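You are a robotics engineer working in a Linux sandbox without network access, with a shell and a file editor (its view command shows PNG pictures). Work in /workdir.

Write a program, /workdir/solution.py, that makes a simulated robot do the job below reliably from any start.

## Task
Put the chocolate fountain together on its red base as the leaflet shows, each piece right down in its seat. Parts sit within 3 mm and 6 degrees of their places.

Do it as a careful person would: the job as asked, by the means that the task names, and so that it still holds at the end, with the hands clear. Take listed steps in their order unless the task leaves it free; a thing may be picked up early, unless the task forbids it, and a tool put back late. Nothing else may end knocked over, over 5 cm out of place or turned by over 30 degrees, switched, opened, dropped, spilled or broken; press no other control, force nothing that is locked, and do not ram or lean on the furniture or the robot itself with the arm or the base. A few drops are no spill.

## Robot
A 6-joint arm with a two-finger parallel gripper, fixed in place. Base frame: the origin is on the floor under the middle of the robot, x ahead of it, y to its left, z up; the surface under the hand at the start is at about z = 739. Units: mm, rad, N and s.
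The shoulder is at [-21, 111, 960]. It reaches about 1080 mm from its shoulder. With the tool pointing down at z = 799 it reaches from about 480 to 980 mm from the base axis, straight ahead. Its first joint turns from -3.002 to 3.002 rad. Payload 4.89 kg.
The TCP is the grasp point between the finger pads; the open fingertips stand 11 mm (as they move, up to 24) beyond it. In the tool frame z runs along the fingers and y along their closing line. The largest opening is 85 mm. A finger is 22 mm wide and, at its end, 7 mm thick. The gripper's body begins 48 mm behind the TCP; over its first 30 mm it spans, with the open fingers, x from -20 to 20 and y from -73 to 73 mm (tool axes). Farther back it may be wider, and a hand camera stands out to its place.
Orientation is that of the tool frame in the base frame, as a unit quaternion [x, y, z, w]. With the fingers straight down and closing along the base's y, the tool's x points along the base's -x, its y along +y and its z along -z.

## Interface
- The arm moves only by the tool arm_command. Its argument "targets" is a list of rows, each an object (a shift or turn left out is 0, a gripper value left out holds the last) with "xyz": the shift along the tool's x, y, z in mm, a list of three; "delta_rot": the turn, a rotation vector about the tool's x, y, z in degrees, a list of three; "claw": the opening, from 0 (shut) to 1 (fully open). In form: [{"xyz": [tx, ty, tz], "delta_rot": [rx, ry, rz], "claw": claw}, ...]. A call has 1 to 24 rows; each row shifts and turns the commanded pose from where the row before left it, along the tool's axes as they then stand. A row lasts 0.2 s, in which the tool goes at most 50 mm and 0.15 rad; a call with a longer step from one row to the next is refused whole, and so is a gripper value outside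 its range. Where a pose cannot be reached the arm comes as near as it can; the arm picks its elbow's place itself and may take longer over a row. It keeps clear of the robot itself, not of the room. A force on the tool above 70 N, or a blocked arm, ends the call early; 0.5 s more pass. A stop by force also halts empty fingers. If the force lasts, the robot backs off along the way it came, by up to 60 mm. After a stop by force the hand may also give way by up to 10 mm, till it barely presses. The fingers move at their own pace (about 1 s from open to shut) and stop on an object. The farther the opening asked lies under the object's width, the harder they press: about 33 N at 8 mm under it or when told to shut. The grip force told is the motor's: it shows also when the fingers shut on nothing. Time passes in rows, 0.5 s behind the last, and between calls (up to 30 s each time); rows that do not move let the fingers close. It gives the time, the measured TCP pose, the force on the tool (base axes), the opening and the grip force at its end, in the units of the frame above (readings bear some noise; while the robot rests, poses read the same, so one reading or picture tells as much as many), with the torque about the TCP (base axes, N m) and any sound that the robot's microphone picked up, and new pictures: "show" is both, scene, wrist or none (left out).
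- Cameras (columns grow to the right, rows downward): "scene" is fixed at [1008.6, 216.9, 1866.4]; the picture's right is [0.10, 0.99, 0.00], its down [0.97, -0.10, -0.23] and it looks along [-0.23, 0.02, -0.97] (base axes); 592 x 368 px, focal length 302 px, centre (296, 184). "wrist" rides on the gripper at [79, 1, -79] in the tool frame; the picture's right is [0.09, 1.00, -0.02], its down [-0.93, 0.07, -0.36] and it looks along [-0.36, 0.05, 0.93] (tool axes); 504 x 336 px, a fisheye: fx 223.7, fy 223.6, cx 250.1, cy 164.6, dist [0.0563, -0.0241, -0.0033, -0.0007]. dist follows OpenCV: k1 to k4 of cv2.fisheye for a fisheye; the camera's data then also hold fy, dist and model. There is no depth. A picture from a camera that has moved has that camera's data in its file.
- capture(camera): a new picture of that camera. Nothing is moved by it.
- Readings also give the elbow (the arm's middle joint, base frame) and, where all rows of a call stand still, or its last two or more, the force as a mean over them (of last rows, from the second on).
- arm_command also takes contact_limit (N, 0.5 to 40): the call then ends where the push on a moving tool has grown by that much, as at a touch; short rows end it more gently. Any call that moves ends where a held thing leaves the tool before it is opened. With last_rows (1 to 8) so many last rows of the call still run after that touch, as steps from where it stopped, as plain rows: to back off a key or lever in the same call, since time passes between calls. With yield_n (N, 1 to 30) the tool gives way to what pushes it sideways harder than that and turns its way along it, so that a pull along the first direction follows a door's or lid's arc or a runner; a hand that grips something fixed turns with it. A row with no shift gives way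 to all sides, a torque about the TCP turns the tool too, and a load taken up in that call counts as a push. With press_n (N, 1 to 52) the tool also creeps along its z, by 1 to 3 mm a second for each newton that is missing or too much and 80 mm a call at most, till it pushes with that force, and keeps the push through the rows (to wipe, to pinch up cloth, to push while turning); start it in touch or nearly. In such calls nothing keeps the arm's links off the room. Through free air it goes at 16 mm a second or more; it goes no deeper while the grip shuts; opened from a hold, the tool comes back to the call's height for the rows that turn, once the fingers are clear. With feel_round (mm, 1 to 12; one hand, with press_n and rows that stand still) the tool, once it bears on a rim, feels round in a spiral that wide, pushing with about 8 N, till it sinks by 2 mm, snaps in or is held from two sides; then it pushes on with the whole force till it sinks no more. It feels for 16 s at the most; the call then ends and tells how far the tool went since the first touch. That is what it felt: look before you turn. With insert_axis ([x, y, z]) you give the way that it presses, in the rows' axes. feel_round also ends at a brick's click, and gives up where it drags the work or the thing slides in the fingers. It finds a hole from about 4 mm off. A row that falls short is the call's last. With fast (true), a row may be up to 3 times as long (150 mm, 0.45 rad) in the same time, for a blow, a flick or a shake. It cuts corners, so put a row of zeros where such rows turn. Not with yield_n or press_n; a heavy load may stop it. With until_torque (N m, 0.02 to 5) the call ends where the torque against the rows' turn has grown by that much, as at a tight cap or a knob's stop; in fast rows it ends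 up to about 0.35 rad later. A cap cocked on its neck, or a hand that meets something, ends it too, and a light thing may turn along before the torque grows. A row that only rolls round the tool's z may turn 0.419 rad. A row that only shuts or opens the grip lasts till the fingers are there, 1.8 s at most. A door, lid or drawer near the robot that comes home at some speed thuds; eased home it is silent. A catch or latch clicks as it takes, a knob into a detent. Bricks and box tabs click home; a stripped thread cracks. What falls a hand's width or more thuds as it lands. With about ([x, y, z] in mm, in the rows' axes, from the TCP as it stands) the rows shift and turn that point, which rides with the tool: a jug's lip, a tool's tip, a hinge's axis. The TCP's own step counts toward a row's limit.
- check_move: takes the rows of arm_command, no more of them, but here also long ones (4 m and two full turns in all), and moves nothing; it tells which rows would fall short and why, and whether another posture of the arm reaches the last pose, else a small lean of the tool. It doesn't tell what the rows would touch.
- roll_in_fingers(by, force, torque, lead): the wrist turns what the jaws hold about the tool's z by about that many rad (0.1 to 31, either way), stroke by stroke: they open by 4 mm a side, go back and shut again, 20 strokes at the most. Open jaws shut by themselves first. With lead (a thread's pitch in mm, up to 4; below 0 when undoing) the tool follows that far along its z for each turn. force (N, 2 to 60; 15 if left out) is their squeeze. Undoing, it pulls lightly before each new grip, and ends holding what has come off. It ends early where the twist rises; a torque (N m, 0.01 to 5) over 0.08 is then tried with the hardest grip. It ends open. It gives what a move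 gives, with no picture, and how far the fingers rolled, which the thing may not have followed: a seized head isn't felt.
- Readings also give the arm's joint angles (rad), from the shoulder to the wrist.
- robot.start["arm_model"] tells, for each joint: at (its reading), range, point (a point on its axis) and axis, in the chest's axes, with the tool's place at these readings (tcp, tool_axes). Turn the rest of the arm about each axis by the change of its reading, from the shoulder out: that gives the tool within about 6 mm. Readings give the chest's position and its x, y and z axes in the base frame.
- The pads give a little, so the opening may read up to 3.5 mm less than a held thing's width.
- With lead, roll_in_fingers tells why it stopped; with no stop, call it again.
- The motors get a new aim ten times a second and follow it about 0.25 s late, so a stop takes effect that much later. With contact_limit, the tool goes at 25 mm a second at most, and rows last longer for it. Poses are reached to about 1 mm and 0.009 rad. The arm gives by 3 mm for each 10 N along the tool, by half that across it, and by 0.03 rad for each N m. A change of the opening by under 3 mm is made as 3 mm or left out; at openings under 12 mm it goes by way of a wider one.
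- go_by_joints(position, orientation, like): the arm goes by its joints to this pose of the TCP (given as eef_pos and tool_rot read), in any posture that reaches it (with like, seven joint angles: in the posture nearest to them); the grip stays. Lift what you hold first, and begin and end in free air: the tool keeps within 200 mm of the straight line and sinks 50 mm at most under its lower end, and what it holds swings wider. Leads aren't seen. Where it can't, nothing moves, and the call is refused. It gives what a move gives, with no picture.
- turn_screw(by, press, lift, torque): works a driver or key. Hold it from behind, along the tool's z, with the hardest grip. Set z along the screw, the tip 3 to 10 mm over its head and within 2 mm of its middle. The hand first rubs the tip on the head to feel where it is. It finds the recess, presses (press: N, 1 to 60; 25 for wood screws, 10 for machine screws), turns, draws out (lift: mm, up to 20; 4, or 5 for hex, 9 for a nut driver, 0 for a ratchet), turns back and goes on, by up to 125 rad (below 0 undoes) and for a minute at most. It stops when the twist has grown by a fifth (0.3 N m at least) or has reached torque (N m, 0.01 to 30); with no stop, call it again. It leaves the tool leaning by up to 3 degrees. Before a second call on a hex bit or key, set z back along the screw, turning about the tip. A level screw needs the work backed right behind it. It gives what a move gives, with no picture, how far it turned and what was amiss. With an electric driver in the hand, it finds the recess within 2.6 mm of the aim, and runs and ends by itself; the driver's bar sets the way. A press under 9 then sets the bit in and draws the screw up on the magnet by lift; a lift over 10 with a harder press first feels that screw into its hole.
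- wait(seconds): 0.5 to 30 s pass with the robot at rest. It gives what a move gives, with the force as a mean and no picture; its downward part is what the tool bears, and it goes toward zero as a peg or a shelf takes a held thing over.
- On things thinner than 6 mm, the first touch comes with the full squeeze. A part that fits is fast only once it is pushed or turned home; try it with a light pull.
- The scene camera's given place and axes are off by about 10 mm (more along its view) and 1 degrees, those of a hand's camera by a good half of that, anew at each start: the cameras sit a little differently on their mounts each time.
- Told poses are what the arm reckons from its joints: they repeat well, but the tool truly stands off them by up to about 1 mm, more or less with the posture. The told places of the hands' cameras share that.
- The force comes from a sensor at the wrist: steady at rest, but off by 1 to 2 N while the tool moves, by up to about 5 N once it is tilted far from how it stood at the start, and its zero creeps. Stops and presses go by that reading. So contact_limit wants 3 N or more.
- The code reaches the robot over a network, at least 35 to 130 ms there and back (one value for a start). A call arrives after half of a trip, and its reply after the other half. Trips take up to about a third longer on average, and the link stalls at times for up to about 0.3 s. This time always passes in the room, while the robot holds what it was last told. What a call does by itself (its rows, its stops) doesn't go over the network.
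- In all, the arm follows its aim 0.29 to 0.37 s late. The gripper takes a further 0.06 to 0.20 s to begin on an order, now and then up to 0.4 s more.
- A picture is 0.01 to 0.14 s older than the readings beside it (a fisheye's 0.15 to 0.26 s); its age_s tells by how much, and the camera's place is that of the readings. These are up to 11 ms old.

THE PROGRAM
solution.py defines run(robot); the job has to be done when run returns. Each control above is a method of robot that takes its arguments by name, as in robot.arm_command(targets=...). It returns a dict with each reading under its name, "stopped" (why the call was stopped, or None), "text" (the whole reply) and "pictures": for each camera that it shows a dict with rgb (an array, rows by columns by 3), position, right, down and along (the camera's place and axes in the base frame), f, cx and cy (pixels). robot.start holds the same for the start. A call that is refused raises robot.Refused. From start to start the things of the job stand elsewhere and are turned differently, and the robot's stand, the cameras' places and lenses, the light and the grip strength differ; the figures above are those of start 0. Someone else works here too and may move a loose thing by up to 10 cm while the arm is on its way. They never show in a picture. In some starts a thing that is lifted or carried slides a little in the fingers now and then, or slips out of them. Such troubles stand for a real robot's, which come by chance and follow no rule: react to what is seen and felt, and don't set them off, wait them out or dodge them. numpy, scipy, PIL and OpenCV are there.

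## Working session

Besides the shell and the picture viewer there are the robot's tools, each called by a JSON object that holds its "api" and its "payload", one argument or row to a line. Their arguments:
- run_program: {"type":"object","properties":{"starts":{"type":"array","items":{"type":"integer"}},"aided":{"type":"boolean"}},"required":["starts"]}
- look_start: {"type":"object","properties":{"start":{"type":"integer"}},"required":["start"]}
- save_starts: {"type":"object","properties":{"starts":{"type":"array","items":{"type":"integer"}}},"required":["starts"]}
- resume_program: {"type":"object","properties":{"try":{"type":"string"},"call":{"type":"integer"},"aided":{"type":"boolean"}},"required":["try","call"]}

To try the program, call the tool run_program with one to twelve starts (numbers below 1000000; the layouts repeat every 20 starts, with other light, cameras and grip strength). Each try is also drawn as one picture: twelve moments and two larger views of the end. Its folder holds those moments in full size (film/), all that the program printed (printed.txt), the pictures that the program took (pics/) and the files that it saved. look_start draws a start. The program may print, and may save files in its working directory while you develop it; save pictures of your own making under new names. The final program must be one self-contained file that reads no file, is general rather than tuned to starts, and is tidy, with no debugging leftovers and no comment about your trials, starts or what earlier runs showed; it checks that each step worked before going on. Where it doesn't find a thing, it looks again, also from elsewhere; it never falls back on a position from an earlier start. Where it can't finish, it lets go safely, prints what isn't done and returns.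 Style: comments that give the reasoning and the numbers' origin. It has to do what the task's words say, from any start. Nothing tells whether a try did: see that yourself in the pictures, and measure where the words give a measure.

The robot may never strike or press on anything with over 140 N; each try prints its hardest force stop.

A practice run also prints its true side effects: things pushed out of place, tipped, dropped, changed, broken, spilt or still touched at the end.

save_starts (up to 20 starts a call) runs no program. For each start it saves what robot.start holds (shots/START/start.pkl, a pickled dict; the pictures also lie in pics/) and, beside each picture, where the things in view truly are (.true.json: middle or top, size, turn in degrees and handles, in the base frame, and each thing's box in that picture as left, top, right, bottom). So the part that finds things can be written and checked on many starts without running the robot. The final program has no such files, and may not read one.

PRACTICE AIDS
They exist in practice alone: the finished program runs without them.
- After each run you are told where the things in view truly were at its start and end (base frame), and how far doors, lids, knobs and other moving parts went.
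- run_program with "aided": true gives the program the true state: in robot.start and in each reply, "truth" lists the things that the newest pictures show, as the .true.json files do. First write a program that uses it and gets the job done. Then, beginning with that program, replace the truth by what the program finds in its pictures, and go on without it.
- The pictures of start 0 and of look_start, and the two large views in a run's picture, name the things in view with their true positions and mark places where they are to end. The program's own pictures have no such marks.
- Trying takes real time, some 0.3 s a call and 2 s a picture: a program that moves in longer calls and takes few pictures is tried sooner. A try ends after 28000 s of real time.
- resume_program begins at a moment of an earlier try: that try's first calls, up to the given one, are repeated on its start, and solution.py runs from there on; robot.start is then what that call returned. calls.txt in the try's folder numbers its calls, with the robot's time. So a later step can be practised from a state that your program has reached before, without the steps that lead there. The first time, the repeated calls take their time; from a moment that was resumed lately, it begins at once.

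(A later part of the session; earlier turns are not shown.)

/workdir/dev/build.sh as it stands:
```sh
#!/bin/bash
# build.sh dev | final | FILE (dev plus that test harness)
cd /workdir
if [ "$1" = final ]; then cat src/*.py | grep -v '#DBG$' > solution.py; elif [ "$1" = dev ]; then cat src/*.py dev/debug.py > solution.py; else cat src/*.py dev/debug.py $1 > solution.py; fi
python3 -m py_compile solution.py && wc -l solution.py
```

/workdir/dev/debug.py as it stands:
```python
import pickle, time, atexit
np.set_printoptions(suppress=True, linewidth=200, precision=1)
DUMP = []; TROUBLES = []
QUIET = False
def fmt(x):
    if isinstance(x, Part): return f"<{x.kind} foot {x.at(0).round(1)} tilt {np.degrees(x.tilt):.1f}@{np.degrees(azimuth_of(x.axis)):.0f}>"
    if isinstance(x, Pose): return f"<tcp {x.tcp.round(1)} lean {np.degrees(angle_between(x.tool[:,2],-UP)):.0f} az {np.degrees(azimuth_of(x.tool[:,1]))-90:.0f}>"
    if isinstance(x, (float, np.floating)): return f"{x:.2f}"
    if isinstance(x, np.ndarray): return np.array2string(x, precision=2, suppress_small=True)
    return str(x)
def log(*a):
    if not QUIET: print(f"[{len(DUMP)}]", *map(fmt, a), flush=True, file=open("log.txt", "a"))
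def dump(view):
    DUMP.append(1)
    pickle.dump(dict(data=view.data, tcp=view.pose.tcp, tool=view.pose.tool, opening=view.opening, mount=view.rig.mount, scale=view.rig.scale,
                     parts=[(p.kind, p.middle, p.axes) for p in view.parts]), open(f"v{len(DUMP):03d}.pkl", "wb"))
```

```bash
cd /workdir && cp -r src dev/src_v9 && dev/build.sh final && awk 'length>120' solution.py | wc -l; grep -n -E "log\(|dump\(|pickle|DBG|open\(" solution.py; python3 -m pyflakes solution.py 2>/dev/null; sed -n 1,300p solution.py
```

```text
1602 solution.py
0
310:    red, green, blue = np.moveaxis(np.log(smooth + 8), -1, 0)  # + 8 calms the noise in the dark
"""Puts the chocolate fountain together on its red base, in the leaflet's order.

All pieces are solids of revolution, so their poses come from laying their outlines on the
edges in the hand camera's pictures.  The same fit calibrates that camera's mount and the
size of the set, which brings poses to under a millimetre; the sockets ask for that.

Each piece is checked on the way down to it, gripped across its hub with the hand leaning,
checked again in the fingers and over the fountain, and lowered until it is felt to bear on
its seat.  It counts once two pictures show it there with the fingers open.  Whatever goes
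otherwise raises Trouble: the hand then gets itself empty and clear, looks over the table
anew, and takes the work up from what it finds.

Lengths are in mm, forces in N and angles in rad, unless degrees are named.
"""
import collections
import contextlib
import functools
import itertools

import cv2
import numpy as np
from scipy import ndimage
from scipy.spatial import cKDTree
from scipy.spatial.transform import Rotation

UP = np.array([0.0, 0.0, 1.0])
TABLE_Z = 739.0  # as the task gives it; only a first guess, the cameras find the true heights
rad = np.radians


class Trouble(Exception):
    """A step did not go as planned."""


class Pose(collections.namedtuple("Pose", "tcp tool")):
    """The hand's grasp point and its axes (columns), in the base frame."""

    def shifted(self, by):
        return Pose(self.tcp + by, self.tool)


def first(pair):
    return pair[0]


def unit(v):
    v = np.asarray(v, float)
    return v / np.maximum(np.linalg.norm(v, axis=-1, keepdims=True), 1e-12)


def turn(rotvec):
    return Rotation.from_rotvec(rotvec).as_matrix()


def heading(azimuth):
    return np.array([np.cos(azimuth), np.sin(azimuth), 0.0])


def azimuth_of(v):
    return np.arctan2(v[1], v[0])


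def level_length(v):
    return np.hypot(v[..., 0], v[..., 1])


def angle_between(a, b):
    return np.arctan2(np.linalg.norm(np.cross(a, b)), a @ b)


def swing(a, b):
    """The shortest turn that takes direction a to direction b."""
    return turn(unit(np.cross(a, b)) * angle_between(a, b))


def leaning(azimuth, lean):
    """Tool axes that point down and by lean towards azimuth, the camera trailing underneath."""
    return turn(UP * azimuth) @ turn((0, np.pi - lean, 0))


def grid_points(centre, reach, step, z):
    """A level grid round centre; reach is one length, or one for x and one for y."""
    x, y = (middle + np.arange(-half, half + 0.1, step) for middle, half in zip(centre, np.resize(reach, 2)))
    return np.stack(np.meshgrid(x, y, [z], indexing="ij"), -1)[:, :, 0]


# ------------------------------------------------------------------------------ the pieces

class Shape:
    """A solid of revolution.

    The profile (radius, height) runs anticlockwise round the section; SHARP marks the
    corners that show as circles in a picture.  tilts are the angles (degrees) at which its
    axis can come to rest, and flight is a helix (radius, lowest and highest point, turns).
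    """

    def __init__(self, colour, tilts, profile, flight=None):
        self.colour, self.tilts, self.flight = colour, tilts, flight
        self.corners = np.array([p[:2] for p in profile], float)
        self.sides = list(zip(self.corners, np.roll(self.corners, -1, axis=0)))
        self.radius, self.height = self.corners.max(axis=0)
        self.sharp = [SHARP in p[2:] for p in profile]
        skin = [self.curve(r, z, z, 1, 8.0)[0] for a, b in self.sides
                for r, z in np.linspace(a, b, int(np.linalg.norm(b - a) / 8) + 1, endpoint=False)]
        self.skin = np.vstack(skin + ([self.curve(*flight, 8.0)[0]] if flight else []))

    @staticmethod
    def curve(r, z0, z1, turns, spacing):
        sweep = 2 * np.pi * turns
        t = np.linspace(0, 1, int(np.clip(abs(sweep) * r / spacing, 8, 120)), endpoint=False)
        cos, sin = np.cos(sweep * t), np.sin(sweep * t)
        return (np.column_stack([r * cos, r * sin, z0 + (z1 - z0) * t]),
                unit(np.column_stack([-r * sweep * sin, r * sweep * cos, z1 - z0 + 0 * t])))

    def outline(self, eye, spacing):
        """Points and tangents of the sharp edges, and of the silhouette as seen from eye."""
        lines = [self.curve(*self.flight, spacing)] if self.flight else []
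        for i, ((r0, z0), (r1, z1)) in enumerate(self.sides):
            # A rounded corner shows where just one of its two faces is turned to the eye.
            ring, tangents = self.curve(r0, z0, z0, 1, spacing)
            outward = ring[:, :2] @ eye[:2] / max(r0, 1e-6) - r0
            before, after = (outward * dz > (eye[2] - z0) * dr
                             for dr, dz in ((r0, z0) - self.corners[i - 1], (r1 - r0, z1 - z0)))
            shown = (self.sharp[i] | (before != after)) & (r0 > 0)
            lines.append((ring[shown], tangents[shown]))
            if z1 - z0 < 1.5:
                continue
            # A sight line grazes a cone where the cone's normal is square to it.
            cosine = (r0 + (eye[2] - z0) * (r1 - r0) / (z1 - z0)) / max(np.hypot(*eye[:2]), 1e-6)
            if abs(cosine) > 0.98:
                continue
            n = int(np.hypot(r1 - r0, z1 - z0) / spacing) + 1
            for side in (-1, 1):
                out = heading(np.arctan2(eye[1], eye[0]) + side * np.arccos(cosine))
                along = out * (r1 - r0) + UP * (z1 - z0)
                lines.append((out * r0 + UP * z0 + np.outer(np.arange(n) + 0.5, along / n),
                              np.tile(unit(along), (n, 1))))
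        return map(np.vstack, zip(*lines))

    def hides(self, eye, points):
        """Which of the points lie behind this solid."""
        way, far = unit(eye - points), np.linalg.norm(eye - points, axis=1)[:, None]
        r0, z0 = self.corners.T
        dr, dz = (np.roll(self.corners, -1, axis=0) - self.corners).T
        dz = np.where(np.abs(dz) < 0.01, 0.01, dz)  # a flat ring is a very blunt cone
        # At distance t along a sight line each cone's radius is r + k t; the line meets the
        # cone where its own distance from the axis equals that.
        r, k = r0 + (points[:, 2:] - z0) * dr / dz, way[:, 2:] * dr / dz
        a = (way[:, :2] ** 2).sum(1)[:, None] - k * k
        b = (way[:, :2] * points[:, :2]).sum(1)[:, None] - r * k
        c = (points[:, :2] ** 2).sum(1)[:, None] - r * r
        hidden = np.zeros(len(points), bool)
        with np.errstate(invalid="ignore", divide="ignore"):
            root = np.sqrt(b * b - a * c)
            for t in ((root - b) / a, (-root - b) / a):
                share = (points[:, 2:] + t * way[:, 2:] - z0) / dz
                hidden |= ((t > 0.7) & (t < far) & (share >= 0) & (share <= 1)).any(1)
        return hidden

    def depth(self, rise):
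        """How far the lowest point lies under the middle, if the axis' z is rise."""
        r, z = self.corners.T
        return np.max(r * np.sqrt(max(1 - rise ** 2, 0)) - (z - self.height / 2) * rise)


def tier_profile(rim):
    dome = [(18.2 + (rim - 18.2) * share, z) for share, z in ((0.94, 5), (0.77, 11.5), (0.45, 17))]
    return [(10.2, 8, SHARP), (rim, 0, SHARP), *dome, (18.2, 19.9, SHARP), (18.2, 35.6, SHARP),
            (15.3, 35.6), (14.4, 34.5, SHARP), (14.4, 25.6), (10.2, 25.6, SHARP)]


# The sections were measured from calibrated close-ups of one set.  Other sets differ from it
# by one common factor, which is fitted together with the camera's mount.  The small tilts are
# those of a piece that stands on the mat's edge.
SHARP, SPIGOT = "sharp", 9.0
SHAPES = {
    "base": Shape("red", (0,), [
        (0, 0), (69.8, 0.5, SHARP), (74.8, 5), (68, 48), (64.8, 53.5), (62.2, 56, SHARP),
        (12.9, 55.8, SHARP), (12.6, 65.4, SHARP), (3.6, 65.4), (3.6, 79), (2.6, 80.4, SHARP), (0, 80.4)]),
    "basin": Shape("grey", (0, 5), [
        (14.7, 0, SHARP), (66, 0), (70.7, 3.1, SHARP), (89.7, 37.6, SHARP), (84.8, 37.1, SHARP),
        (69.5, 5.5, SHARP), (19.1, 2.6, SHARP), (19.1, 26.1, SHARP), (15.3, 26.1), (14.4, 25, SHARP)]),
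    "auger": Shape("grey", (0, 90), [
        (0, 0), (9, 0, SHARP), (9, 16.8, SHARP), (4.5, 16.8), (4.5, 164.3, SHARP), (0, 164.3)],
        flight=(9, 19, 157, 7.02)),
    "column piece": Shape("brown", (0, 10, 90, 180), [
        (10.2, 0, SHARP), (13.6, 0.2, SHARP), (13.8, 8.8), (18.0, 8.8, SHARP), (18.1, 40.9, SHARP),
        (15.3, 40.9), (14.4, 39.9, SHARP), (14.4, 31.2, SHARP), (10.2, 31.2, SHARP)]),
    "large tier": Shape("grey", (0, 10), tier_profile(60.3)),
    "medium tier": Shape("grey", (0, 10, 131), tier_profile(48.7)),
    "small tier": Shape("grey", (0, 10, 118), tier_profile(36.8)),
    "crown": Shape("brown", (0, 10, 67, 180), [
        (10.2, 0, SHARP), (13.6, 0.1, SHARP), (13.7, 8.6), (17.9, 8.6, SHARP), (17.9, 19.9, SHARP),
        (25.2, 28.5, SHARP), (23.3, 29.5, SHARP), (16, 21.1), (10.2, 21.1, SHARP)]),
}

# The leaflet's steps, after the base as step 0: the piece, the step whose piece it goes into,
# and the height of its foot on that piece's profile when it is right down.
STEPS = [
    ("base", None, None),
    ("basin", 0, 56.3),
    ("auger", 1, 9.2),
    ("column piece", 1, 17.3),
    ("large tier", 3, 24.0),
    ("column piece", 4, 26.8),
    ("medium tier", 5, 24.0),
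    ("column piece", 6, 26.8),
    ("small tier", 7, 24.0),
    ("crown", 8, 27.0),
]


class Rig:
    """What is calibrated once in a run: the error of the hand camera's told pose (a turn and
    a shift in its own axes) and the size of this set of pieces."""

    def __init__(self):
        self.reset()

    def reset(self):
        self.mount, self.scale = np.zeros(6), 1.0


class Part:
    """A piece at a pose: its middle, and its axes with z from foot to top."""

    def __init__(self, kind, rig, middle, axes=np.eye(3)):
        self.kind, self.shape, self.rig = kind, SHAPES[kind], rig
        self.middle, self.axes = np.array(middle, float), axes
        self.views = []  # the pictures that have shown it at this pose

    def posed(self, middle, axes):
        return Part(self.kind, self.rig, middle, axes)

    def in_hand(self, pose):
        """The same part, given in the tool frame of a hand at pose."""
        return self.posed((self.middle - pose.tcp) @ pose.tool, pose.tool.T @ self.axes)

    def carried_to(self, pose):
        """The reverse of in_hand."""
        return self.posed(pose.tcp + pose.tool @ self.middle, pose.tool @ self.axes)

    def flipped(self):
        """The part end for end: turned about its middle, and about that of its length without the spigot."""
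        return [self.posed(self.middle + self.axis * shift, self.axes * (1, -1, -1)) for shift in (0, SPIGOT)]

    def lookalikes(self):
        """The part, and the auger also where it looks much the same: lower by whole turns of its flight."""
        if not self.shape.flight:
            return [self]
        _, low, high, turns = self.shape.flight
        pitch = (self.at(high) - self.at(low)) / turns
        return [self.posed(self.middle - count * pitch, self.axes) for count in range(4)]

    @property
    def axis(self):
        return self.axes[:, 2]

    @property
    def tilt(self):
        return angle_between(self.axis, UP)

    def to_world(self, points):
        return self.middle + self.rig.scale * (points - UP * self.shape.height / 2) @ self.axes.T

    def to_own(self, points):
        return (points - self.middle) @ self.axes / self.rig.scale + UP * self.shape.height / 2

    def at(self, height):
        """The point of the axis at this height of the profile."""
        return self.to_world(UP * height)

    def skin(self):
        return self.to_world(self.shape.skin)


def overlap(a, b):
    """Whether two parts claim the same matter; ones that merely touch share a sixth of it at most."""
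    small, large = sorted((a.skin(), b.skin()), key=len)
    return np.mean(cKDTree(large).query(small)[0] < 6) > 0.3


def seat_on(stack):
    """The next piece, as it is to sit on this stack."""
    kind, carrier, height = STEPS[len(stack)]
    rig = stack[0].rig
    return Part(kind, rig, stack[carrier].at(height) + UP * rig.scale * SHAPES[kind].height / 2)


def headroom(stack):
    """How far above its seat the next piece's foot passes the top of all that stands."""
    return max(part.at(part.shape.height)[2] for part in stack) - seat_on(stack).at(0)[2]


# ---------------------------------------------------------------------------------- seeing

# The support (see below) that a new find needs, that a known piece needs to count as unmoved,
# and under which even a half-hidden piece is surely gone.
FOUND, STILL_THERE, GONE = 0.45, 0.35, 0.15
```

```bash
cd /workdir && sed -n 295,570p solution.py
```

```text
# ---------------------------------------------------------------------------------- seeing

# The support (see below) that a new find needs, that a known piece needs to count as unmoved,
# and under which even a half-hidden piece is surely gone.
FOUND, STILL_THERE, GONE = 0.45, 0.35, 0.15


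def finger_reach(opening):
    """How far the fingertips stand beyond the TCP: they swing forward as they close."""
    return np.interp(opening, (0, 36, 60, 85), (24, 23, 19.5, 11))


def chroma(rgb):
    """Log ratios of red and of blue to green, which shadows leave alone, and the brightness."""
    smooth = cv2.GaussianBlur(rgb.astype(np.float32), (0, 0), 0.8)
    red, green, blue = np.moveaxis(np.log(smooth + 8), -1, 0)  # + 8 calms the noise in the dark
    return np.dstack([red - green, blue - green, smooth.mean(-1)])


def lookup(image, pixels):
    x, y = np.moveaxis(np.rint(pixels).astype(int), -1, 0)
    return image[np.clip(y, 0, image.shape[0] - 1), np.clip(x, 0, image.shape[1] - 1)]


class View:
    """A picture of the hand camera, with the hand's state and the parts that may hide others."""

    def __init__(self, picture, pose, opening, rig, parts=()):
        self.data, self.pose, self.opening, self.rig, self.parts = picture, pose, opening, rig, parts
        self.rgb = picture["rgb"].astype(np.float32)
        u, _, v = np.linalg.svd(np.column_stack([picture[k] for k in ("right", "down", "along")]))
        self.told_axes = u @ v
        # Edge directions as doubled angles: an outline that lies on edges scores 1, one on
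        # plain or cluttered ground 0.  Slopes under 5 grey levels a pixel count as grain, in
        # the shade those under 2.
        smooth = cv2.GaussianBlur(self.rgb, (0, 0), 0.8)
        (dy, dx), grain = np.gradient(smooth, axis=(0, 1)), np.clip(1 + smooth.mean(-1) / 20, 2, 5)
        self.edges = ((dx + 1j * dy) ** 2).sum(-1) / ((dx * dx + dy * dy).sum(-1) + grain ** 2)

    @property
    def eye(self):
        return self.data["position"] + self.told_axes @ self.rig.mount[3:]

    @property
    def axes(self):
        return self.told_axes @ turn(self.rig.mount[:3])

    def project(self, points):
        d = self.data
        v = (points - self.eye) @ self.axes
        r = np.maximum(np.hypot(v[..., 0], v[..., 1]), 1e-9)
        t = np.minimum(np.arctan2(r, v[..., 2]), 1.4)  # beyond this the lens formula folds back
        k = t * np.polyval([*d["dist"][::-1], 1], t * t) / r
        return np.stack([d["cx"] + d["f"] * k * v[..., 0], d["cy"] + d["fy"] * k * v[..., 1]], -1)

    def is_lit(self, x, y):
        """Which pixels lie well inside the picture and the fisheye's circle."""
        height, width = self.rgb.shape[:2]
        return ((x > 4) & (x < width - 5) & (y > 4) & (y < height - 5)
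                & (np.hypot(x - self.data["cx"], y - self.data["cy"]) < 0.47 * width))

    def shows(self, points):
        """Which points lie in the picture and not behind a finger."""
        seen = self.is_lit(*np.moveaxis(self.project(points), -1, 0))
        eye, way = (self.eye - self.pose.tcp) @ self.pose.tool, (points - self.eye) @ self.pose.tool
        half, tip = self.opening / 2, finger_reach(self.opening)
        pad = ((-13, half - 1.5, tip - 42), (13, half + 15, tip + 2))
        links = ((-22, np.clip(half - 6, 6, 14), -80), (22, 75, tip - 35))
        for box, side in itertools.product((pad, links), (-1, 1)):
            t = (np.multiply(box, (1, side, 1)) - eye) / (way[..., None, :] + 1e-12)
            enter, leave = t.min(-2).max(-1), t.max(-2).min(-1)
            seen &= ~((enter < leave) & (enter < 1) & (leave > 0))
        return seen

    def outline(self, part):
        """The part's visible edge points 2.5 px apart, their pixels and their normals."""
        eye = part.to_own(self.eye)
        spacing = 2.5 * np.linalg.norm(self.eye - part.middle) / self.data["f"]
        own, tangents = part.shape.outline(eye, spacing)
        points = part.to_world(own)
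        keep = ~part.shape.hides(eye, own) & self.shows(points)
        sight = unit(part.middle - self.eye)
        for other in self.parts:
            reach = sum(np.hypot(p.shape.radius, p.shape.height / 2) for p in (part, other))
            itself = other.kind == part.kind and np.linalg.norm(other.middle - part.middle) < 30
            if not itself and np.linalg.norm(np.cross(other.middle - self.eye, sight)) < reach:
                keep &= ~other.shape.hides(other.to_own(self.eye), other.to_own(points))
        points = points[keep]
        pixels = self.project(points)
        along = unit(self.project(points + 0.1 * tangents[keep] @ part.axes.T) - pixels)
        normals = along[:, ::-1] * (1, -1)
        # Edges under 2 px apart blur into one, and the outer one has the more contrast.
        outward = normals * np.sign(((pixels - self.project(part.middle)) * normals).sum(1))[:, None]
        pairs = cKDTree(pixels).query_pairs(2.2, output_type="ndarray")
        i, j = np.vstack([pairs, pairs[:, ::-1]]).T
        inner = i[((pixels[j] - pixels[i]) * outward[i]).sum(1) > 0.1]
        return [np.delete(values, inner, axis=0) for values in (points, pixels, normals)]

    def agreement(self, pixels, normals):
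        """How well the picture's edges run along an outline, point by point (-1 to 1)."""
        return (lookup(self.edges, pixels) * (normals @ (1, -1j)) ** 2).real

    def best_shift(self, pixels, normals, reach):
        """The shift within reach (px) that lays a whole outline best on the edges."""
        shifts = grid_points((0, 0), reach, 1, 0)[..., :2].reshape(-1, 2)
        return shifts[self.agreement(pixels + shifts[:, None], normals).sum(1).argmax()]

    def edge_offsets(self, pixels, normals, reach):
        """How far along each normal the best colour edge lies, and how clear it is (0 to 1)."""
        steps = np.arange(-reach - 1.5, reach + 1.6, 0.5)
        line = pixels[:, None] + steps[:, None] * normals[:, None]
        aside = (normals[:, ::-1] * (1, -1))[:, None]
        colours = sum(cv2.remap(self.rgb, (line + k * aside).astype(np.float32), None, cv2.INTER_LINEAR,
                                borderMode=cv2.BORDER_REPLICATE) for k in (-1, 0, 1)) / 3
        colours = ndimage.gaussian_filter1d(colours, 1.0, axis=1, mode="nearest")
        slope = np.linalg.norm(colours[:, 2:] - colours[:, :-2], axis=2)
        before, here, after = slope[:, :-2], slope[:, 1:-1], slope[:, 2:]
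        peak = (here > before) & (here >= after)
        at = steps[2:-2] + 0.25 * (after - before) / np.maximum(2 * here - before - after, 1e-6)
        clear = peak * here ** 2 / (here ** 2 + 8.0 ** 2)
        best = np.arange(len(line)), np.argmax(clear * np.exp(-(steps[2:-2] / reach) ** 2), axis=1)
        return np.where(peak, at, 0)[best], clear[best]

    def colours(self):
        """Masks of the colours that matter, for pictures from well above the table.

        Light and colour cast vary, so colours are judged against the black gripper, which is
        the darkest thing in the picture's lower half, and against the table's wood.  The masks
        are loose: they only propose places for the edges to confirm.
        """
        y, x = np.indices(self.rgb.shape[:2])
        lower = cv2.blur(self.rgb, (5, 5))[self.is_lit(x, y) & (y > self.data["cy"])]
        black = lower[lower.sum(1) <= np.percentile(lower.sum(1), 20)].mean(0) + 1
        tint = chroma(self.rgb * black.mean() / black)
        red, blue, light = np.moveaxis(tint, -1, 0)
        ground = grid_points(self.eye[:2], 400, 10, TABLE_Z).reshape(-1, 3)
        ground = lookup(tint, self.project(ground[self.shows(ground) & (level_length(ground) > 450)]))
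        warm = ground[(ground[:, 0] - ground[:, 1] > 0.12) & (ground[:, 0] < 0.45)]
        wood = np.median(warm, axis=0) if len(warm) > 20 else (0.15, -0.3, 170)
        # In red against green the mat reads about -0.4, grey 0, brown 0.2 and the base 0.8.
        teal = red < -0.16
        bare = (np.hypot(red - wood[0], (blue - wood[1]) / 1.5) < 0.1) & (light > 0.65 * wood[2])
        grey = ~teal & ~bare & (red < 0.16) & (blue > -0.22) & (light > 0.2 * wood[2])
        # The auger is under 25 px wide, and has more blue in it than wood, mat or steel.
        ridge = ndimage.white_tophat(cv2.blur(self.rgb[..., 2], (3, 3)), 25) > 0.15 * wood[2]
        return {"teal": teal, "grey": grey, "white": grey & ridge & (light > 0.7 * wood[2]),
                "red": (red > 0.45) & (light > 0.25 * wood[2]),
                "brown": (light < 0.5 * wood[2]) & (red > -0.08) & (red - blue > 0.6 * light / wood[2] - 0.17)}

    def has(self, colour, points):
        return lookup(self.colours[colour], self.project(points))


def colour_share(views, colour, points, screens=()):
    """For each point, the share of the views showing it in which it has that colour; screens
    are parts that may hide it."""
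    hits, looks = 0, 0
    for view in views:
        seen = view.shows(points)
        for part in screens:
            near = seen & (level_length(points - part.middle) < 3 * part.shape.radius)
            seen[near] = ~part.shape.hides(part.to_own(view.eye), part.to_own(points[near]))
        hits, looks = hits + (seen & view.has(colour, points)), looks + seen
    return hits / np.maximum(looks, 2)  # one view alone says nothing of depth


def support(part, views):
    """How well the pictures bear out a pose: near 0 for a wrong one, 0.5 and up for a right one."""
    votes = np.concatenate([view.agreement(*view.outline(part)[1:]) for view in views])
    # A handful of points proves nothing, hence the 10.  The auger's flight hides part of
    # the outline that its section predicts.
    return votes.sum() / (len(votes) + 10) * (1.1 if part.shape.flight else 1)


def fit(parts, views, reaches=(4, 3, 2, 2, 1.5, 1.5), slack=5.0, sway=0.2, roam=0, calibrate=False):
    """Moves the parts, and with calibrate the rig too, till their outlines lie on the edges.

    This is Gauss-Newton with edges sought within reaches (px) of each outline, which as a whole
    may be off by roam (px); slack (mm) and sway (rad) say how far the given poses are trusted.
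    """
    rig = views[0].rig
    # The task gives the mount's error as some 0.6 degrees and 6 mm; sizes vary by some percent.
    spread = np.r_[np.repeat((0.015, 6, 0.05), (3, 3, 1)) * (1 if calibrate else 1e-6),
                   np.tile(np.r_[slack * np.ones(3), sway, sway, 0.5], len(parts))]
    moved = np.r_[rig.mount, rig.scale - 1.02, np.zeros(6 * len(parts))] * calibrate
    for reach in reaches:
        matrix, pull = np.diag(spread ** -2.0), -moved / spread ** 2
        for view, (i, part) in itertools.product(views, enumerate(parts)):
            points, pixels, normals = view.outline(part)
            if len(points) < 8:
                continue
            shift = view.best_shift(pixels, normals, roam)
            offsets, clear = view.edge_offsets(pixels + shift, normals, reach)
            weights = 2 * clear / (1 + (3 * offsets / reach) ** 2)  # a clear edge is good to 0.7 px
            slope = np.column_stack([((view.project(points + 0.01 * d) - pixels) * normals).sum(1) / 0.01
                                     for d in np.eye(3)])
            arms = points - part.middle
            jacobian = np.column_stack([np.cross(slope, points - view.eye) @ view.axes, -slope @ view.told_axes,
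                                        (slope * arms).sum(1) / rig.scale, slope, np.cross(arms, slope) @ part.axes])
            index = np.r_[:7, 7 + 6 * i:13 + 6 * i]
            matrix[np.ix_(index, index)] += jacobian.T @ (jacobian * weights[:, None])
            pull[index] += jacobian.T @ (weights * (offsets + normals @ shift))
        step = spread * np.linalg.solve(matrix * np.outer(spread, spread), pull * spread)
        moved += step
        if calibrate:
            rig.mount, rig.scale = rig.mount + step[:6], rig.scale + step[6]
        for part, change in zip(parts, step[7:].reshape(-1, 6)):
            part.middle, part.axes = part.middle + change[:3], part.axes @ turn(change[3:])


def slide(part, views, across, up):
    """The best shift of a part within across and up (mm), as (support, shifted part)."""
    pixel = min(np.linalg.norm(view.eye - part.middle) / view.data["f"] for view in views)
    xy, z = (np.linspace(-r, r, 2 * int(r / pixel / 1.3) + 1) * (r > 1.3 * pixel) for r in (across, up))
    shifts = np.stack(np.meshgrid(xy, xy, z), -1).reshape(-1, 3)
    votes, count = -1e-3 * np.linalg.norm(shifts, axis=1), 10  # of shifts that look alike, the least
    for view in views:
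        _, pixels, normals = view.outline(part)
        thin = len(pixels) // 150 + 1
        # Over a short way the outline only shifts in the picture, and many shifts look alike.
        moves = np.rint(view.project(part.middle + shifts) - view.project(part.middle)) @ (1, 1j)
        moves, which = np.unique(moves, return_inverse=True)
        moved = pixels[::thin] + np.column_stack([moves.real, moves.imag])[:, None]
        votes += thin * view.agreement(moved, normals[::thin]).sum(1)[which]
        count += len(pixels)
    return votes.max() / count, part.posed(part.middle + shifts[votes.argmax()], part.axes)


def best_pose(guesses, views, across, up, keep=3):
    """Slides each guess to its best place, fits the most promising, and gives (support, part)."""
    slid = sorted((slide(guess, views, across, up) for guess in guesses), key=first)[-keep:]
    found = []
    for _, part in slid + [slide(guesses[0], views, 0, 0)]:
        fit([part], views)
        found.append((support(part, views), part))
    return max(found, key=first)


def is_hidden(part, views):
    """Whether the pictures show too little of the part's place to judge by."""
    return sum(len(view.outline(part)[0]) for view in views) < 25


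def is_there(part, views, least=STILL_THERE):
    """False if the pictures show that the part is gone."""
    return is_hidden(part, views) or best_pose([part], views, 5, 0)[0] > least


def track(part, view):
    """Refines a resting part's pose with one more picture; False if that contradicts the others."""
    views = nearest(part.views + [view], part.middle, 7) or [view]
    _, now = best_pose([part], views, 4, 4)
    if not is_hidden(now, [view]) and support(now, [view]) < STILL_THERE:
        return False
    part.middle, part.axes, part.views = now.middle, now.axes, views
    return True


def tipped(tilts):
    """Axes tipped by each of the tilts (degrees), in directions close enough for fit to bridge."""
    return [turn(heading(a) * rad(tilt)) for tilt in tilts
            for a in rad(np.arange(0, 360, 360 if tilt % 180 == 0 else 60 if tilt < 20 else 22.5))]


def nearest(views, point, count):
    return sorted((view for view in views if view.shows(point)),
                  key=lambda view: np.linalg.norm(view.eye - point))[:count]


# ------------------------------------------------------------------------------- the table

MAT_THICKNESS, MAT_HALF = 11.0, (131, 412)  # measured like the pieces, and scaled with them
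LEAFLET_HALF, LEAFLET_LEAN = (148.5, 210), rad(60)  # an A3 sheet on an easel
```

```bash
cd /workdir && cp solution.py dev/final_v2.py && md5sum solution.py
```

```text
2ab5b545573e603e41c44f80923924e6  solution.py
```

{"api": "run_program", "payload": {
  "starts": [41017,42032,43051,44068,45084,46102]
}}

```text
start 41017: the program ran to its end; ended at 760 s after 520 calls; force stops 0; side effects: none; picture: runs/034_start41017/film.png
truly, at the start (base frame, mm): fountain motor base middle [815.0, 235.0, 799.0], turned -49.0 degrees; fountain basin middle [744.0, -73.0, 776.0], turned -23.0 degrees; fountain auger middle [650.0, 218.0, 843.0], turned 132.0 degrees; column piece middle [812.0, 86.0, 778.0], turned 175.0 degrees; large fountain tier middle [629.0, 553.0, 775.0], turned 117.0 degrees; column piece middle [763.0, 570.0, 778.0], turned 77.0 degrees; medium fountain tier middle [867.0, 662.0, 770.0], turned 87.0 degrees; column piece middle [903.0, -49.0, 778.0], turned -146.0 degrees; small fountain tier middle [656.0, 73.0, 775.0], turned -145.0 degrees; fountain crown middle [962.0, -200.0, 761.0], turned 70.0 degrees; chocolate fountain leaflet middle [435.0, 542.0, 878.0], turned 98.0 degrees
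truly, at the end (base frame, mm): fountain motor base middle [815.0, 235.0, 799.0], turned -49.0 degrees; fountain basin middle [815.0, 234.0, 835.0], turned 15.0 degrees; large fountain tier middle [815.0, 234.0, 878.0], turned 29.0 degrees; medium fountain tier middle [815.0, 234.0, 931.0], turned 75.0 degrees; column piece middle [815.0, 234.0, 962.0], turned -142.0 degrees; small fountain tier middle [815.0, 234.0, 985.0], turned -30.0 degrees; fountain crown middle [815.0, 234.0, 1010.0], turned 120.0 degrees; teal parts board middle [746.0, 213.0, 758.0], turned 96.0 degrees; teal t-shirt middle [495.0, -4.0, 778.0], its own corners (two of the hem, then the upper outer ends) [[468.0, 4.0, 778.0], [494.0, -38.0, 746.0], [513.0, 60.0, 746.0], [556.0, -110.0, 746.0]], the middle of its top edge [546.0, -21.0, 746.0], 18% lying open; chocolate fountain leaflet middle [439.0, 543.0, 878.0], turned 98.0 degrees
Trouble: the crown does not lie as it was seen before.
The fountain is put together; each piece was felt and seen to sit in its seat.

start 42032: the program ran to its end; ended at 322 s after 231 calls; force stops 0; side effects: none; picture: runs/034_start42032/film.png
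truly, at the start (base frame, mm): fountain motor base middle [636.0, 428.0, 803.0], turned 56.0 degrees; fountain basin middle [631.0, 37.0, 780.0], turned -142.0 degrees; fountain auger middle [509.0, 334.0, 847.0], turned -86.0 degrees; column piece middle [688.0, 258.0, 782.0], turned -73.0 degrees; large fountain tier middle [502.0, 576.0, 779.0], turned -163.0 degrees; column piece middle [633.0, 819.0, 782.0], turned 132.0 degrees; medium fountain tier middle [655.0, 655.0, 779.0], turned -11.0 degrees; column piece middle [749.0, 127.0, 782.0], turned 31.0 degrees; small fountain tier middle [616.0, 210.0, 779.0], turned -151.0 degrees; fountain crown middle [853.0, 50.0, 764.0], turned 21.0 degrees; teal t-shirt middle [394.0, 72.0, 781.0], its own corners (two of the hem, then the upper outer ends) [[365.0, 75.0, 781.0], [398.0, 38.0, 749.0], [402.0, 137.0, 749.0], [470.0, -23.0, 749.0]], the middle of its top edge [447.0, 63.0, 749.0], 18% lying open
truly, at the end (base frame, mm): fountain motor base middle [643.0, 431.0, 803.0], turned 65.0 degrees; fountain basin middle [636.0, 428.0, 847.0], turned -82.0 degrees; fountain auger middle [509.0, 334.0, 847.0], turned -86.0 degrees; column piece middle [688.0, 258.0, 782.0], turned -73.0 degrees; large fountain tier middle [502.0, 576.0, 779.0], turned -163.0 degrees; column piece middle [633.0, 819.0, 782.0], turned 132.0 degrees; medium fountain tier middle [655.0, 655.0, 779.0], turned -11.0 degrees; column piece middle [749.0, 127.0, 782.0], turned 31.0 degrees; small fountain tier middle [616.0, 210.0, 779.0], turned -151.0 degrees; fountain crown middle [853.0, 50.0, 764.0], turned 21.0 degrees
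Trouble: the basin is not right down in its seat.
Trouble: the fountain is not to be seen.
Trouble: the fountain is not to be seen.
Trouble: the fountain is not to be seen.
Trouble: the fountain is not to be seen.
Trouble: the fountain is not to be seen.
Trouble: the fountain is not to be seen.
Trouble: the fountain is not to be seen.
Trouble: the fountain is not to be seen.
Trouble: the fountain is not to be seen.
Not done: putting on the basin, putting on the auger, putting on the column piece, putting on the large tier, putting on the column piece, putting on the medium tier, putting on the column piece, putting on the small tier, putting on the crown, the last check.

start 43051: the program ran to its end; ended at 813 s after 547 calls; force stops 0; side effects: none; picture: runs/034_start43051/film.png
truly, at the start (base frame, mm): fountain motor base middle [869.0, -63.0, 792.0], turned 86.0 degrees; fountain basin middle [700.0, -365.0, 770.0], turned -163.0 degrees; fountain auger middle [679.0, -65.0, 835.0], turned -19.0 degrees; column piece middle [848.0, -235.0, 772.0], turned -114.0 degrees; large fountain tier middle [776.0, 176.0, 769.0], turned 116.0 degrees; column piece middle [1020.0, 311.0, 760.0], turned -11.0 degrees; medium fountain tier middle [971.0, 129.0, 769.0], turned -102.0 degrees; column piece middle [882.0, -287.0, 772.0], turned -146.0 degrees; small fountain tier middle [691.0, -183.0, 769.0], turned -159.0 degrees; fountain crown middle [922.0, -402.0, 754.0], turned 132.0 degrees; chocolate fountain leaflet middle [579.0, 232.0, 872.0], turned 77.0 degrees
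truly, at the end (base frame, mm): fountain motor base middle [869.0, -64.0, 792.0], turned 86.0 degrees; fountain basin middle [869.0, -64.0, 827.0], turned -108.0 degrees; large fountain tier middle [869.0, -64.0, 869.0], turned 38.0 degrees; medium fountain tier middle [868.0, -64.0, 921.0], turned -70.0 degrees; column piece middle [868.0, -64.0, 951.0], turned -176.0 degrees; small fountain tier middle [868.0, -64.0, 973.0], turned 93.0 degrees; fountain crown middle [868.0, -64.0, 997.0], turned 153.0 degrees; teal parts board middle [804.0, -79.0, 752.0], turned 81.0 degrees; chocolate fountain leaflet middle [579.0, 232.0, 872.0], turned 77.0 degrees
Trouble: the column piece slipped out of the fingers.
Trouble: the medium tier slipped out of the fingers.
The fountain is put together; each piece was felt and seen to sit in its seat.

start 44068: the program ran to its end; ended at 772 s after 505 calls; force stops 0; side effects: none; picture: runs/034_start44068/film.png
truly, at the start (base frame, mm): fountain motor base middle [716.0, 134.0, 786.0], turned -150.0 degrees; fountain basin middle [616.0, -223.0, 764.0], turned 134.0 degrees; fountain auger middle [574.0, 61.0, 831.0], turned -154.0 degrees; column piece middle [691.0, -43.0, 766.0], turned -40.0 degrees; large fountain tier middle [612.0, 438.0, 763.0], turned -41.0 degrees; column piece middle [898.0, 480.0, 751.0], turned -91.0 degrees; medium fountain tier middle [758.0, 356.0, 763.0], turned -169.0 degrees; column piece middle [840.0, -174.0, 754.0], turned 81.0 degrees; small fountain tier middle [588.0, -59.0, 763.0], turned 3.0 degrees; fountain crown middle [775.0, -71.0, 760.0], turned 75.0 degrees; teal t-shirt middle [387.0, -129.0, 765.0], its own corners (two of the hem,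 then the upper outer ends) [[361.0, -118.0, 765.0], [381.0, -163.0, 733.0], [414.0, -68.0, 733.0], [433.0, -242.0, 733.0]], the middle of its top edge [435.0, -152.0, 733.0], 18% lying open; teal parts board middle [662.0, 73.0, 745.0], turned 88.0 degrees
truly, at the end (base frame, mm): fountain motor base middle [715.0, 135.0, 786.0], turned -150.0 degrees; fountain basin middle [716.0, 135.0, 823.0], turned -154.0 degrees; fountain auger middle [715.0, 135.0, 900.0], turned -136.0 degrees; large fountain tier middle [715.0, 135.0, 866.0], turned -115.0 degrees; medium fountain tier middle [715.0, 135.0, 920.0], turned -155.0 degrees; column piece middle [715.0, 135.0, 951.0], turned 60.0 degrees; small fountain tier middle [715.0, 136.0, 974.0], turned 82.0 degrees; fountain crown middle [715.0, 136.0, 999.0], turned 47.0 degrees; teal parts board middle [662.0, 73.0, 745.0], turned 88.0 degrees; chocolate fountain leaflet middle [402.0, 396.0, 865.0], turned 84.0 degrees; teal t-shirt middle [387.0, -129.0, 765.0], its own corners (two of the hem, then the upper outer ends) [[361.0, -118.0, 765.0], [381.0, -163.0, 733.0], [414.0, -68.0, 733.0], [433.0, -242.0, 733.0]], the middle of its top edge [435.0, -152.0, 733.0], 18% lying open
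The fountain is put together; each piece was felt and seen to sit in its seat.

start 45084: the program ran to its end; ended at 1631 s after 822 calls; force stops 0; side effects: none; picture: runs/034_start45084/film.png
truly, at the start (base frame, mm): fountain motor base middle [670.0, -126.0, 792.0], turned 148.0 degrees; fountain basin middle [541.0, -418.0, 771.0], turned 125.0 degrees; fountain auger middle [531.0, -103.0, 834.0], turned 135.0 degrees; column piece middle [667.0, -279.0, 772.0], turned -99.0 degrees; large fountain tier middle [629.0, 105.0, 770.0], turned -19.0 degrees; column piece middle [869.0, 282.0, 759.0], turned 162.0 degrees; medium fountain tier middle [843.0, 48.0, 766.0], turned 153.0 degrees; column piece middle [746.0, -360.0, 761.0], turned 171.0 degrees; small fountain tier middle [522.0, -254.0, 770.0], turned 35.0 degrees; fountain crown middle [697.0, -579.0, 756.0], turned -61.0 degrees; chocolate fountain leaflet middle [453.0, 242.0, 873.0], turned 76.0 degrees; teal parts board middle [635.0, -144.0, 753.0], turned 76.0 degrees
truly, at the end (base frame, mm): fountain motor base middle [670.0, -126.0, 792.0], turned 148.0 degrees; fountain basin middle [670.0, -126.0, 827.0], turned 165.0 degrees; fountain auger middle [531.0, -103.0, 834.0], turned 135.0 degrees; column piece middle [667.0, -279.0, 772.0], turned -99.0 degrees; large fountain tier middle [629.0, 105.0, 770.0], turned -19.0 degrees; column piece middle [770.0, 172.0, 770.0], turned 90.0 degrees; medium fountain tier middle [843.0, 48.0, 766.0], turned 153.0 degrees; column piece middle [746.0, -360.0, 761.0], turned 171.0 degrees; small fountain tier middle [522.0, -254.0, 770.0], turned 35.0 degrees; fountain crown middle [697.0, -579.0, 756.0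], turned -61.0 degrees; teal t-shirt middle [324.0, -285.0, 774.0], its own corners (two of the hem, then the upper outer ends) [[301.0, -269.0, 774.0], [312.0, -318.0, 742.0], [363.0, -232.0, 742.0], [347.0, -406.0, 742.0]], the middle of its top edge [367.0, -318.0, 742.0], 18% lying open; chocolate fountain leaflet middle [411.0, 179.0, 873.0], turned 63.0 degrees
Trouble: the auger does not lie as it was seen before.
Trouble: the auger does not lie as it was seen before.
Trouble: the auger does not lie as it was seen before.
Trouble: the auger does not lie as it was seen before.
Trouble: the auger does not lie as it was seen before.
Trouble: the auger is not to be seen.
Trouble: the auger does not lie as it was seen before.
Trouble: the auger does not lie as it was seen before.
Trouble: the auger is not to be seen.
Trouble: the auger does not lie as it was seen before.
Not done: putting on the auger, putting on the column piece, putting on the large tier, putting on the column piece, putting on the medium tier, putting on the column piece, putting on the small tier, putting on the crown, the last check.

start 46102: the program ran to its end; ended at 684 s after 446 calls; force stops 0; side effects: none; picture: runs/034_start46102/film.png
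truly, at the start (base frame, mm): fountain motor base middle [804.0, 48.0, 800.0], turned 67.0 degrees; fountain basin middle [689.0, -329.0, 778.0], turned 180.0 degrees; fountain auger middle [645.0, 78.0, 842.0], turned -12.0 degrees; column piece middle [758.0, -143.0, 780.0], turned -178.0 degrees; large fountain tier middle [719.0, 218.0, 777.0], turned 36.0 degrees; column piece middle [960.0, 441.0, 769.0], turned -128.0 degrees; medium fountain tier middle [886.0, 276.0, 777.0], turned 22.0 degrees; column piece middle [879.0, -256.0, 769.0], turned -119.0 degrees; small fountain tier middle [618.0, -194.0, 777.0], turned -145.0 degrees; fountain crown middle [881.0, -167.0, 763.0], turned -102.0 degrees; teal t-shirt middle [444.0, -115.0, 781.0], its own corners (two of the hem, then the upper outer ends) [[420.0, -99.0, 782.0], [433.0, -147.0, 749.0], [480.0, -59.0, 749.0], [472.0, -234.0, 749.0]], the middle of its top edge [488.0, -145.0, 750.0], 18% lying open
truly, at the end (base frame, mm): fountain motor base middle [804.0, 48.0, 800.0], turned 67.0 degrees; fountain basin middle [803.0, 48.0, 835.0], turned -134.0 degrees; large fountain tier middle [804.0, 47.0, 876.0], turned 126.0 degrees; medium fountain tier middle [803.0, 48.0, 927.0], turned 21.0 degrees; column piece middle [804.0, 48.0, 956.0], turned -159.0 degrees; small fountain tier middle [804.0, 48.0, 978.0], turned -17.0 degrees; fountain crown middle [803.0, 47.0, 1002.0], turned -71.0 degrees; teal parts board middle [748.0, 41.0, 761.0], turned 79.0 degrees; chocolate fountain leaflet middle [545.0, 403.0, 881.0], turned 75.0 degrees; teal t-shirt middle [444.0, -115.0, 781.0], its own corners (two of the hem, then the upper outer ends) [[420.0, -99.0, 782.0], [433.0, -147.0,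 749.0], [480.0, -59.0, 749.0], [472.0, -234.0, 749.0]], the middle of its top edge [488.0, -145.0, 750.0], 18% lying open
The fountain is put together; each piece was felt and seen to sit in its seat.
```

View /workdir/runs/034_start42032/film.png

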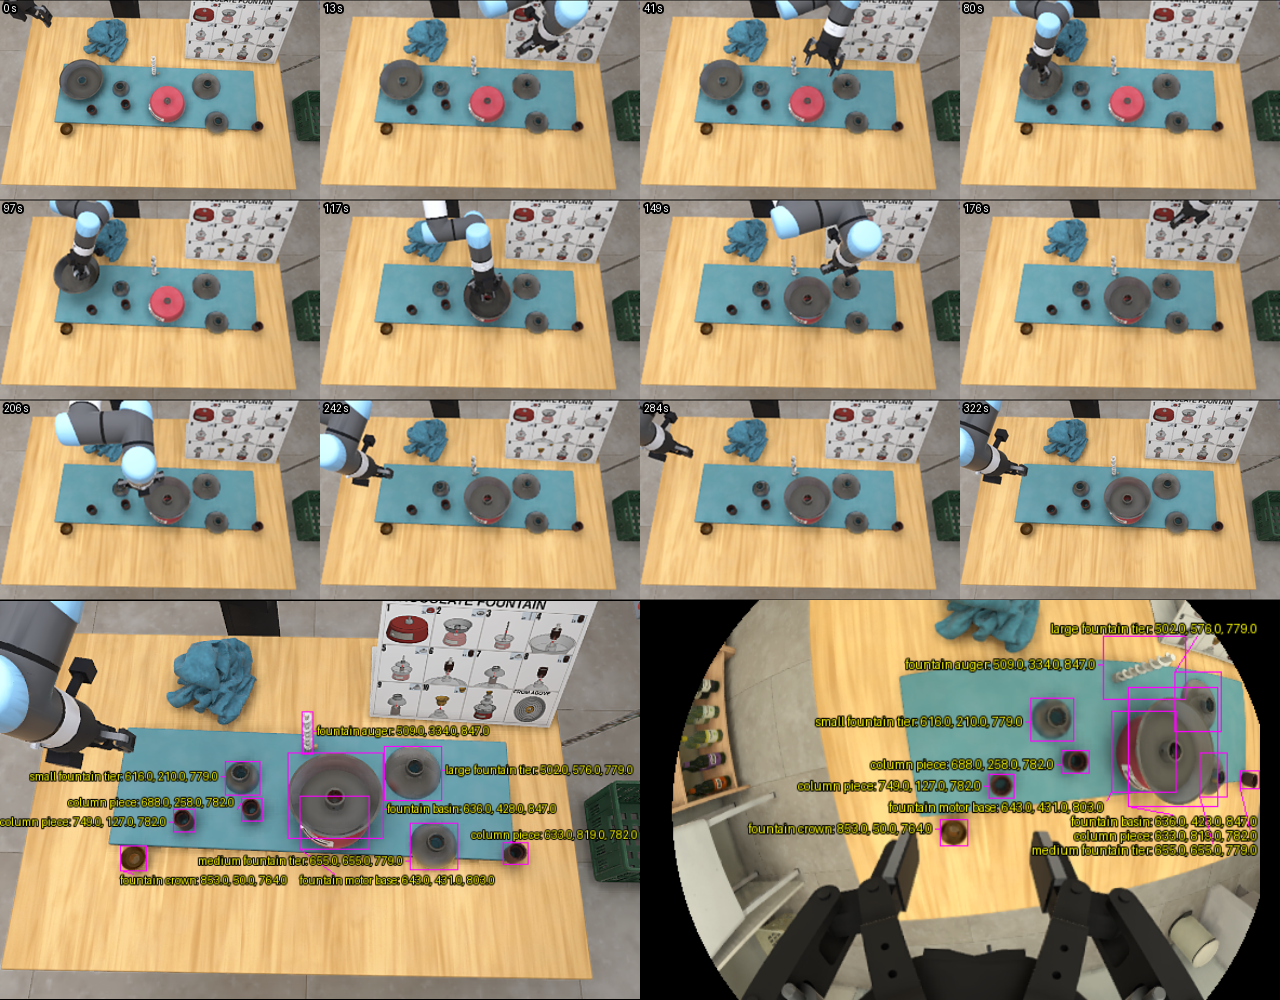

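View /workdir/runs/034_start45084/film.png

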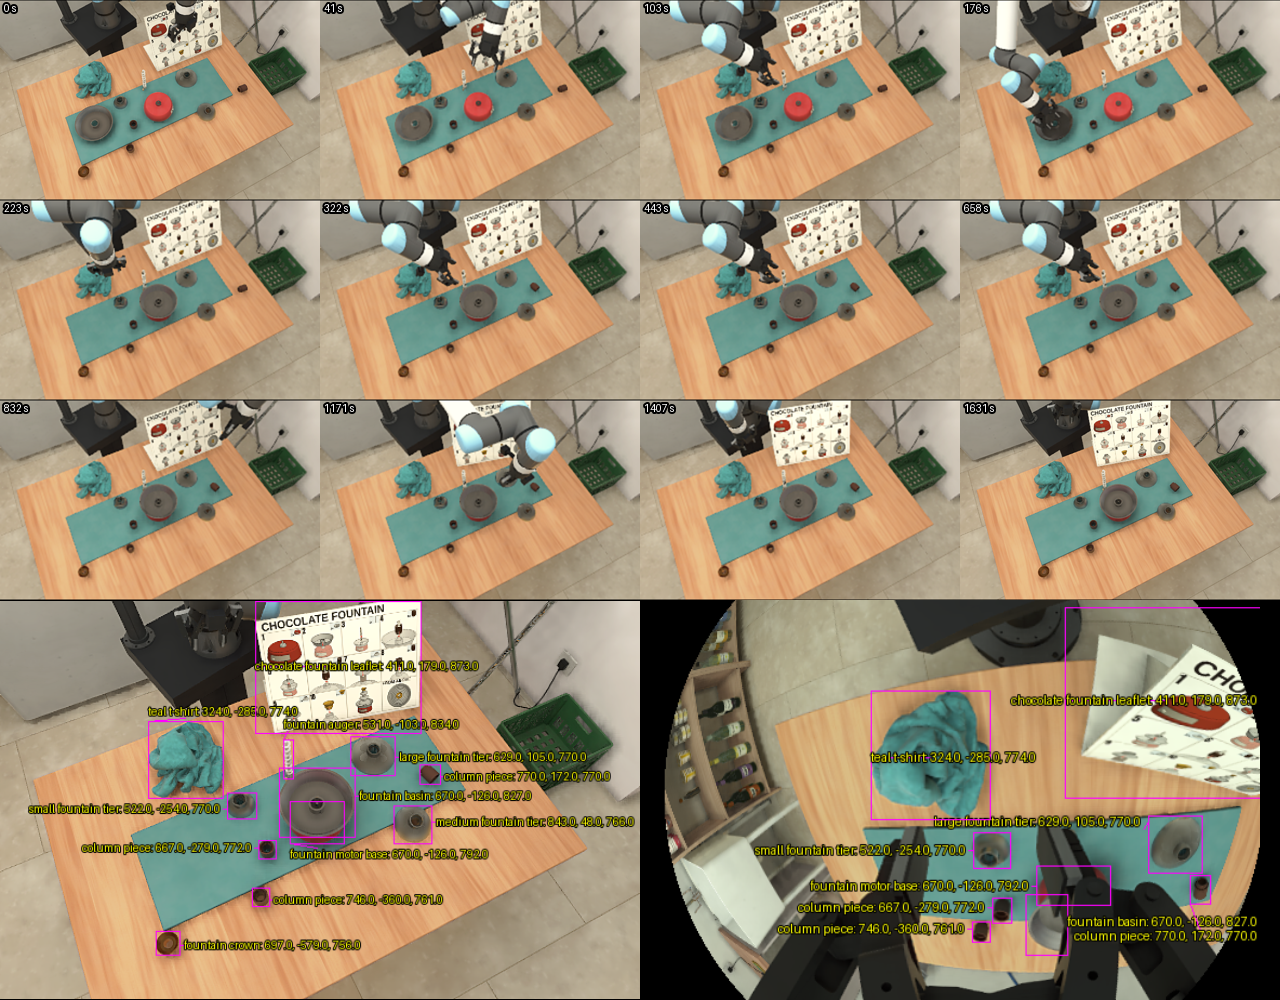

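```bash
cd /workdir; ls runs/034_start42032 runs/034_start42032/pics | head -30; sed -n 36,100p runs/034_start42032/calls.txt | cut -c1-250
```

```text
runs/034_start42032:
calls.txt
film
film.png
pics
printed.txt
solution.py

runs/034_start42032/pics:
000_scene.json
000_scene.png
000_wrist.json
000_wrist.png
002_scene.json
002_scene.png
005_wrist.json
005_wrist.png
009_wrist.json
009_wrist.png
012_wrist.json
012_wrist.png
016_wrist.json
016_wrist.png
019_wrist.json
019_wrist.png
023_wrist.json
023_wrist.png
026_wrist.json
026_wrist.png
030_wrist.json
36 74.7 s arm_command
37 75.8 s wait
38 75.9 s capture
39 77.6 s arm_command
40 80.4 s arm_command
41 81.5 s wait
42 81.5 s capture
43 84.5 s arm_command
44 85.6 s wait
45 85.7 s capture
46 88.1 s arm_command
47 89.2 s wait
48 89.3 s capture
49 91.5 s arm_command
50 92.6 s wait
51 92.7 s capture
52 94.7 s arm_command
53 97.2 s arm_command
54 98.3 s wait
55 98.4 s capture
56 104.0 s arm_command
57 106.2 s arm_command
58 110.8 s arm_command
59 111.9 s wait
60 112.0 s capture
61 116.1 s arm_command
62 117.2 s wait
63 117.3 s capture
64 119.7 s arm_command
65 120.8 s wait
66 120.9 s capture
67 125.2 s arm_command
68 126.3 s wait
69 126.3 s capture
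70 128.3 s arm_command
71 129.4 s wait
72 129.5 s capture
73 132.1 s arm_command
74 133.2 s wait
75 133.3 s capture
76 134.4 s arm_command
77 137.1 s arm_command
78 141.2 s arm_command
79 142.3 s wait
80 142.4 s capture
81 144.3 s arm_command
82 145.4 s wait
83 145.5 s capture
84 148.2 s arm_command
85 149.2 s wait
86 149.3 s capture
87 151.1 s arm_command
88 152.2 s wait
89 152.2 s capture
90 154.0 s arm_command
91 155.1 s wait
92 155.2 s capture
93 158.5 s arm_command
94 161.3 s arm_command
95 163.2 s arm_command
96 164.3 s wait
97 164.4 s capture
98 166.2 s arm_command
99 167.2 s wait
100 167.3 s capture
```

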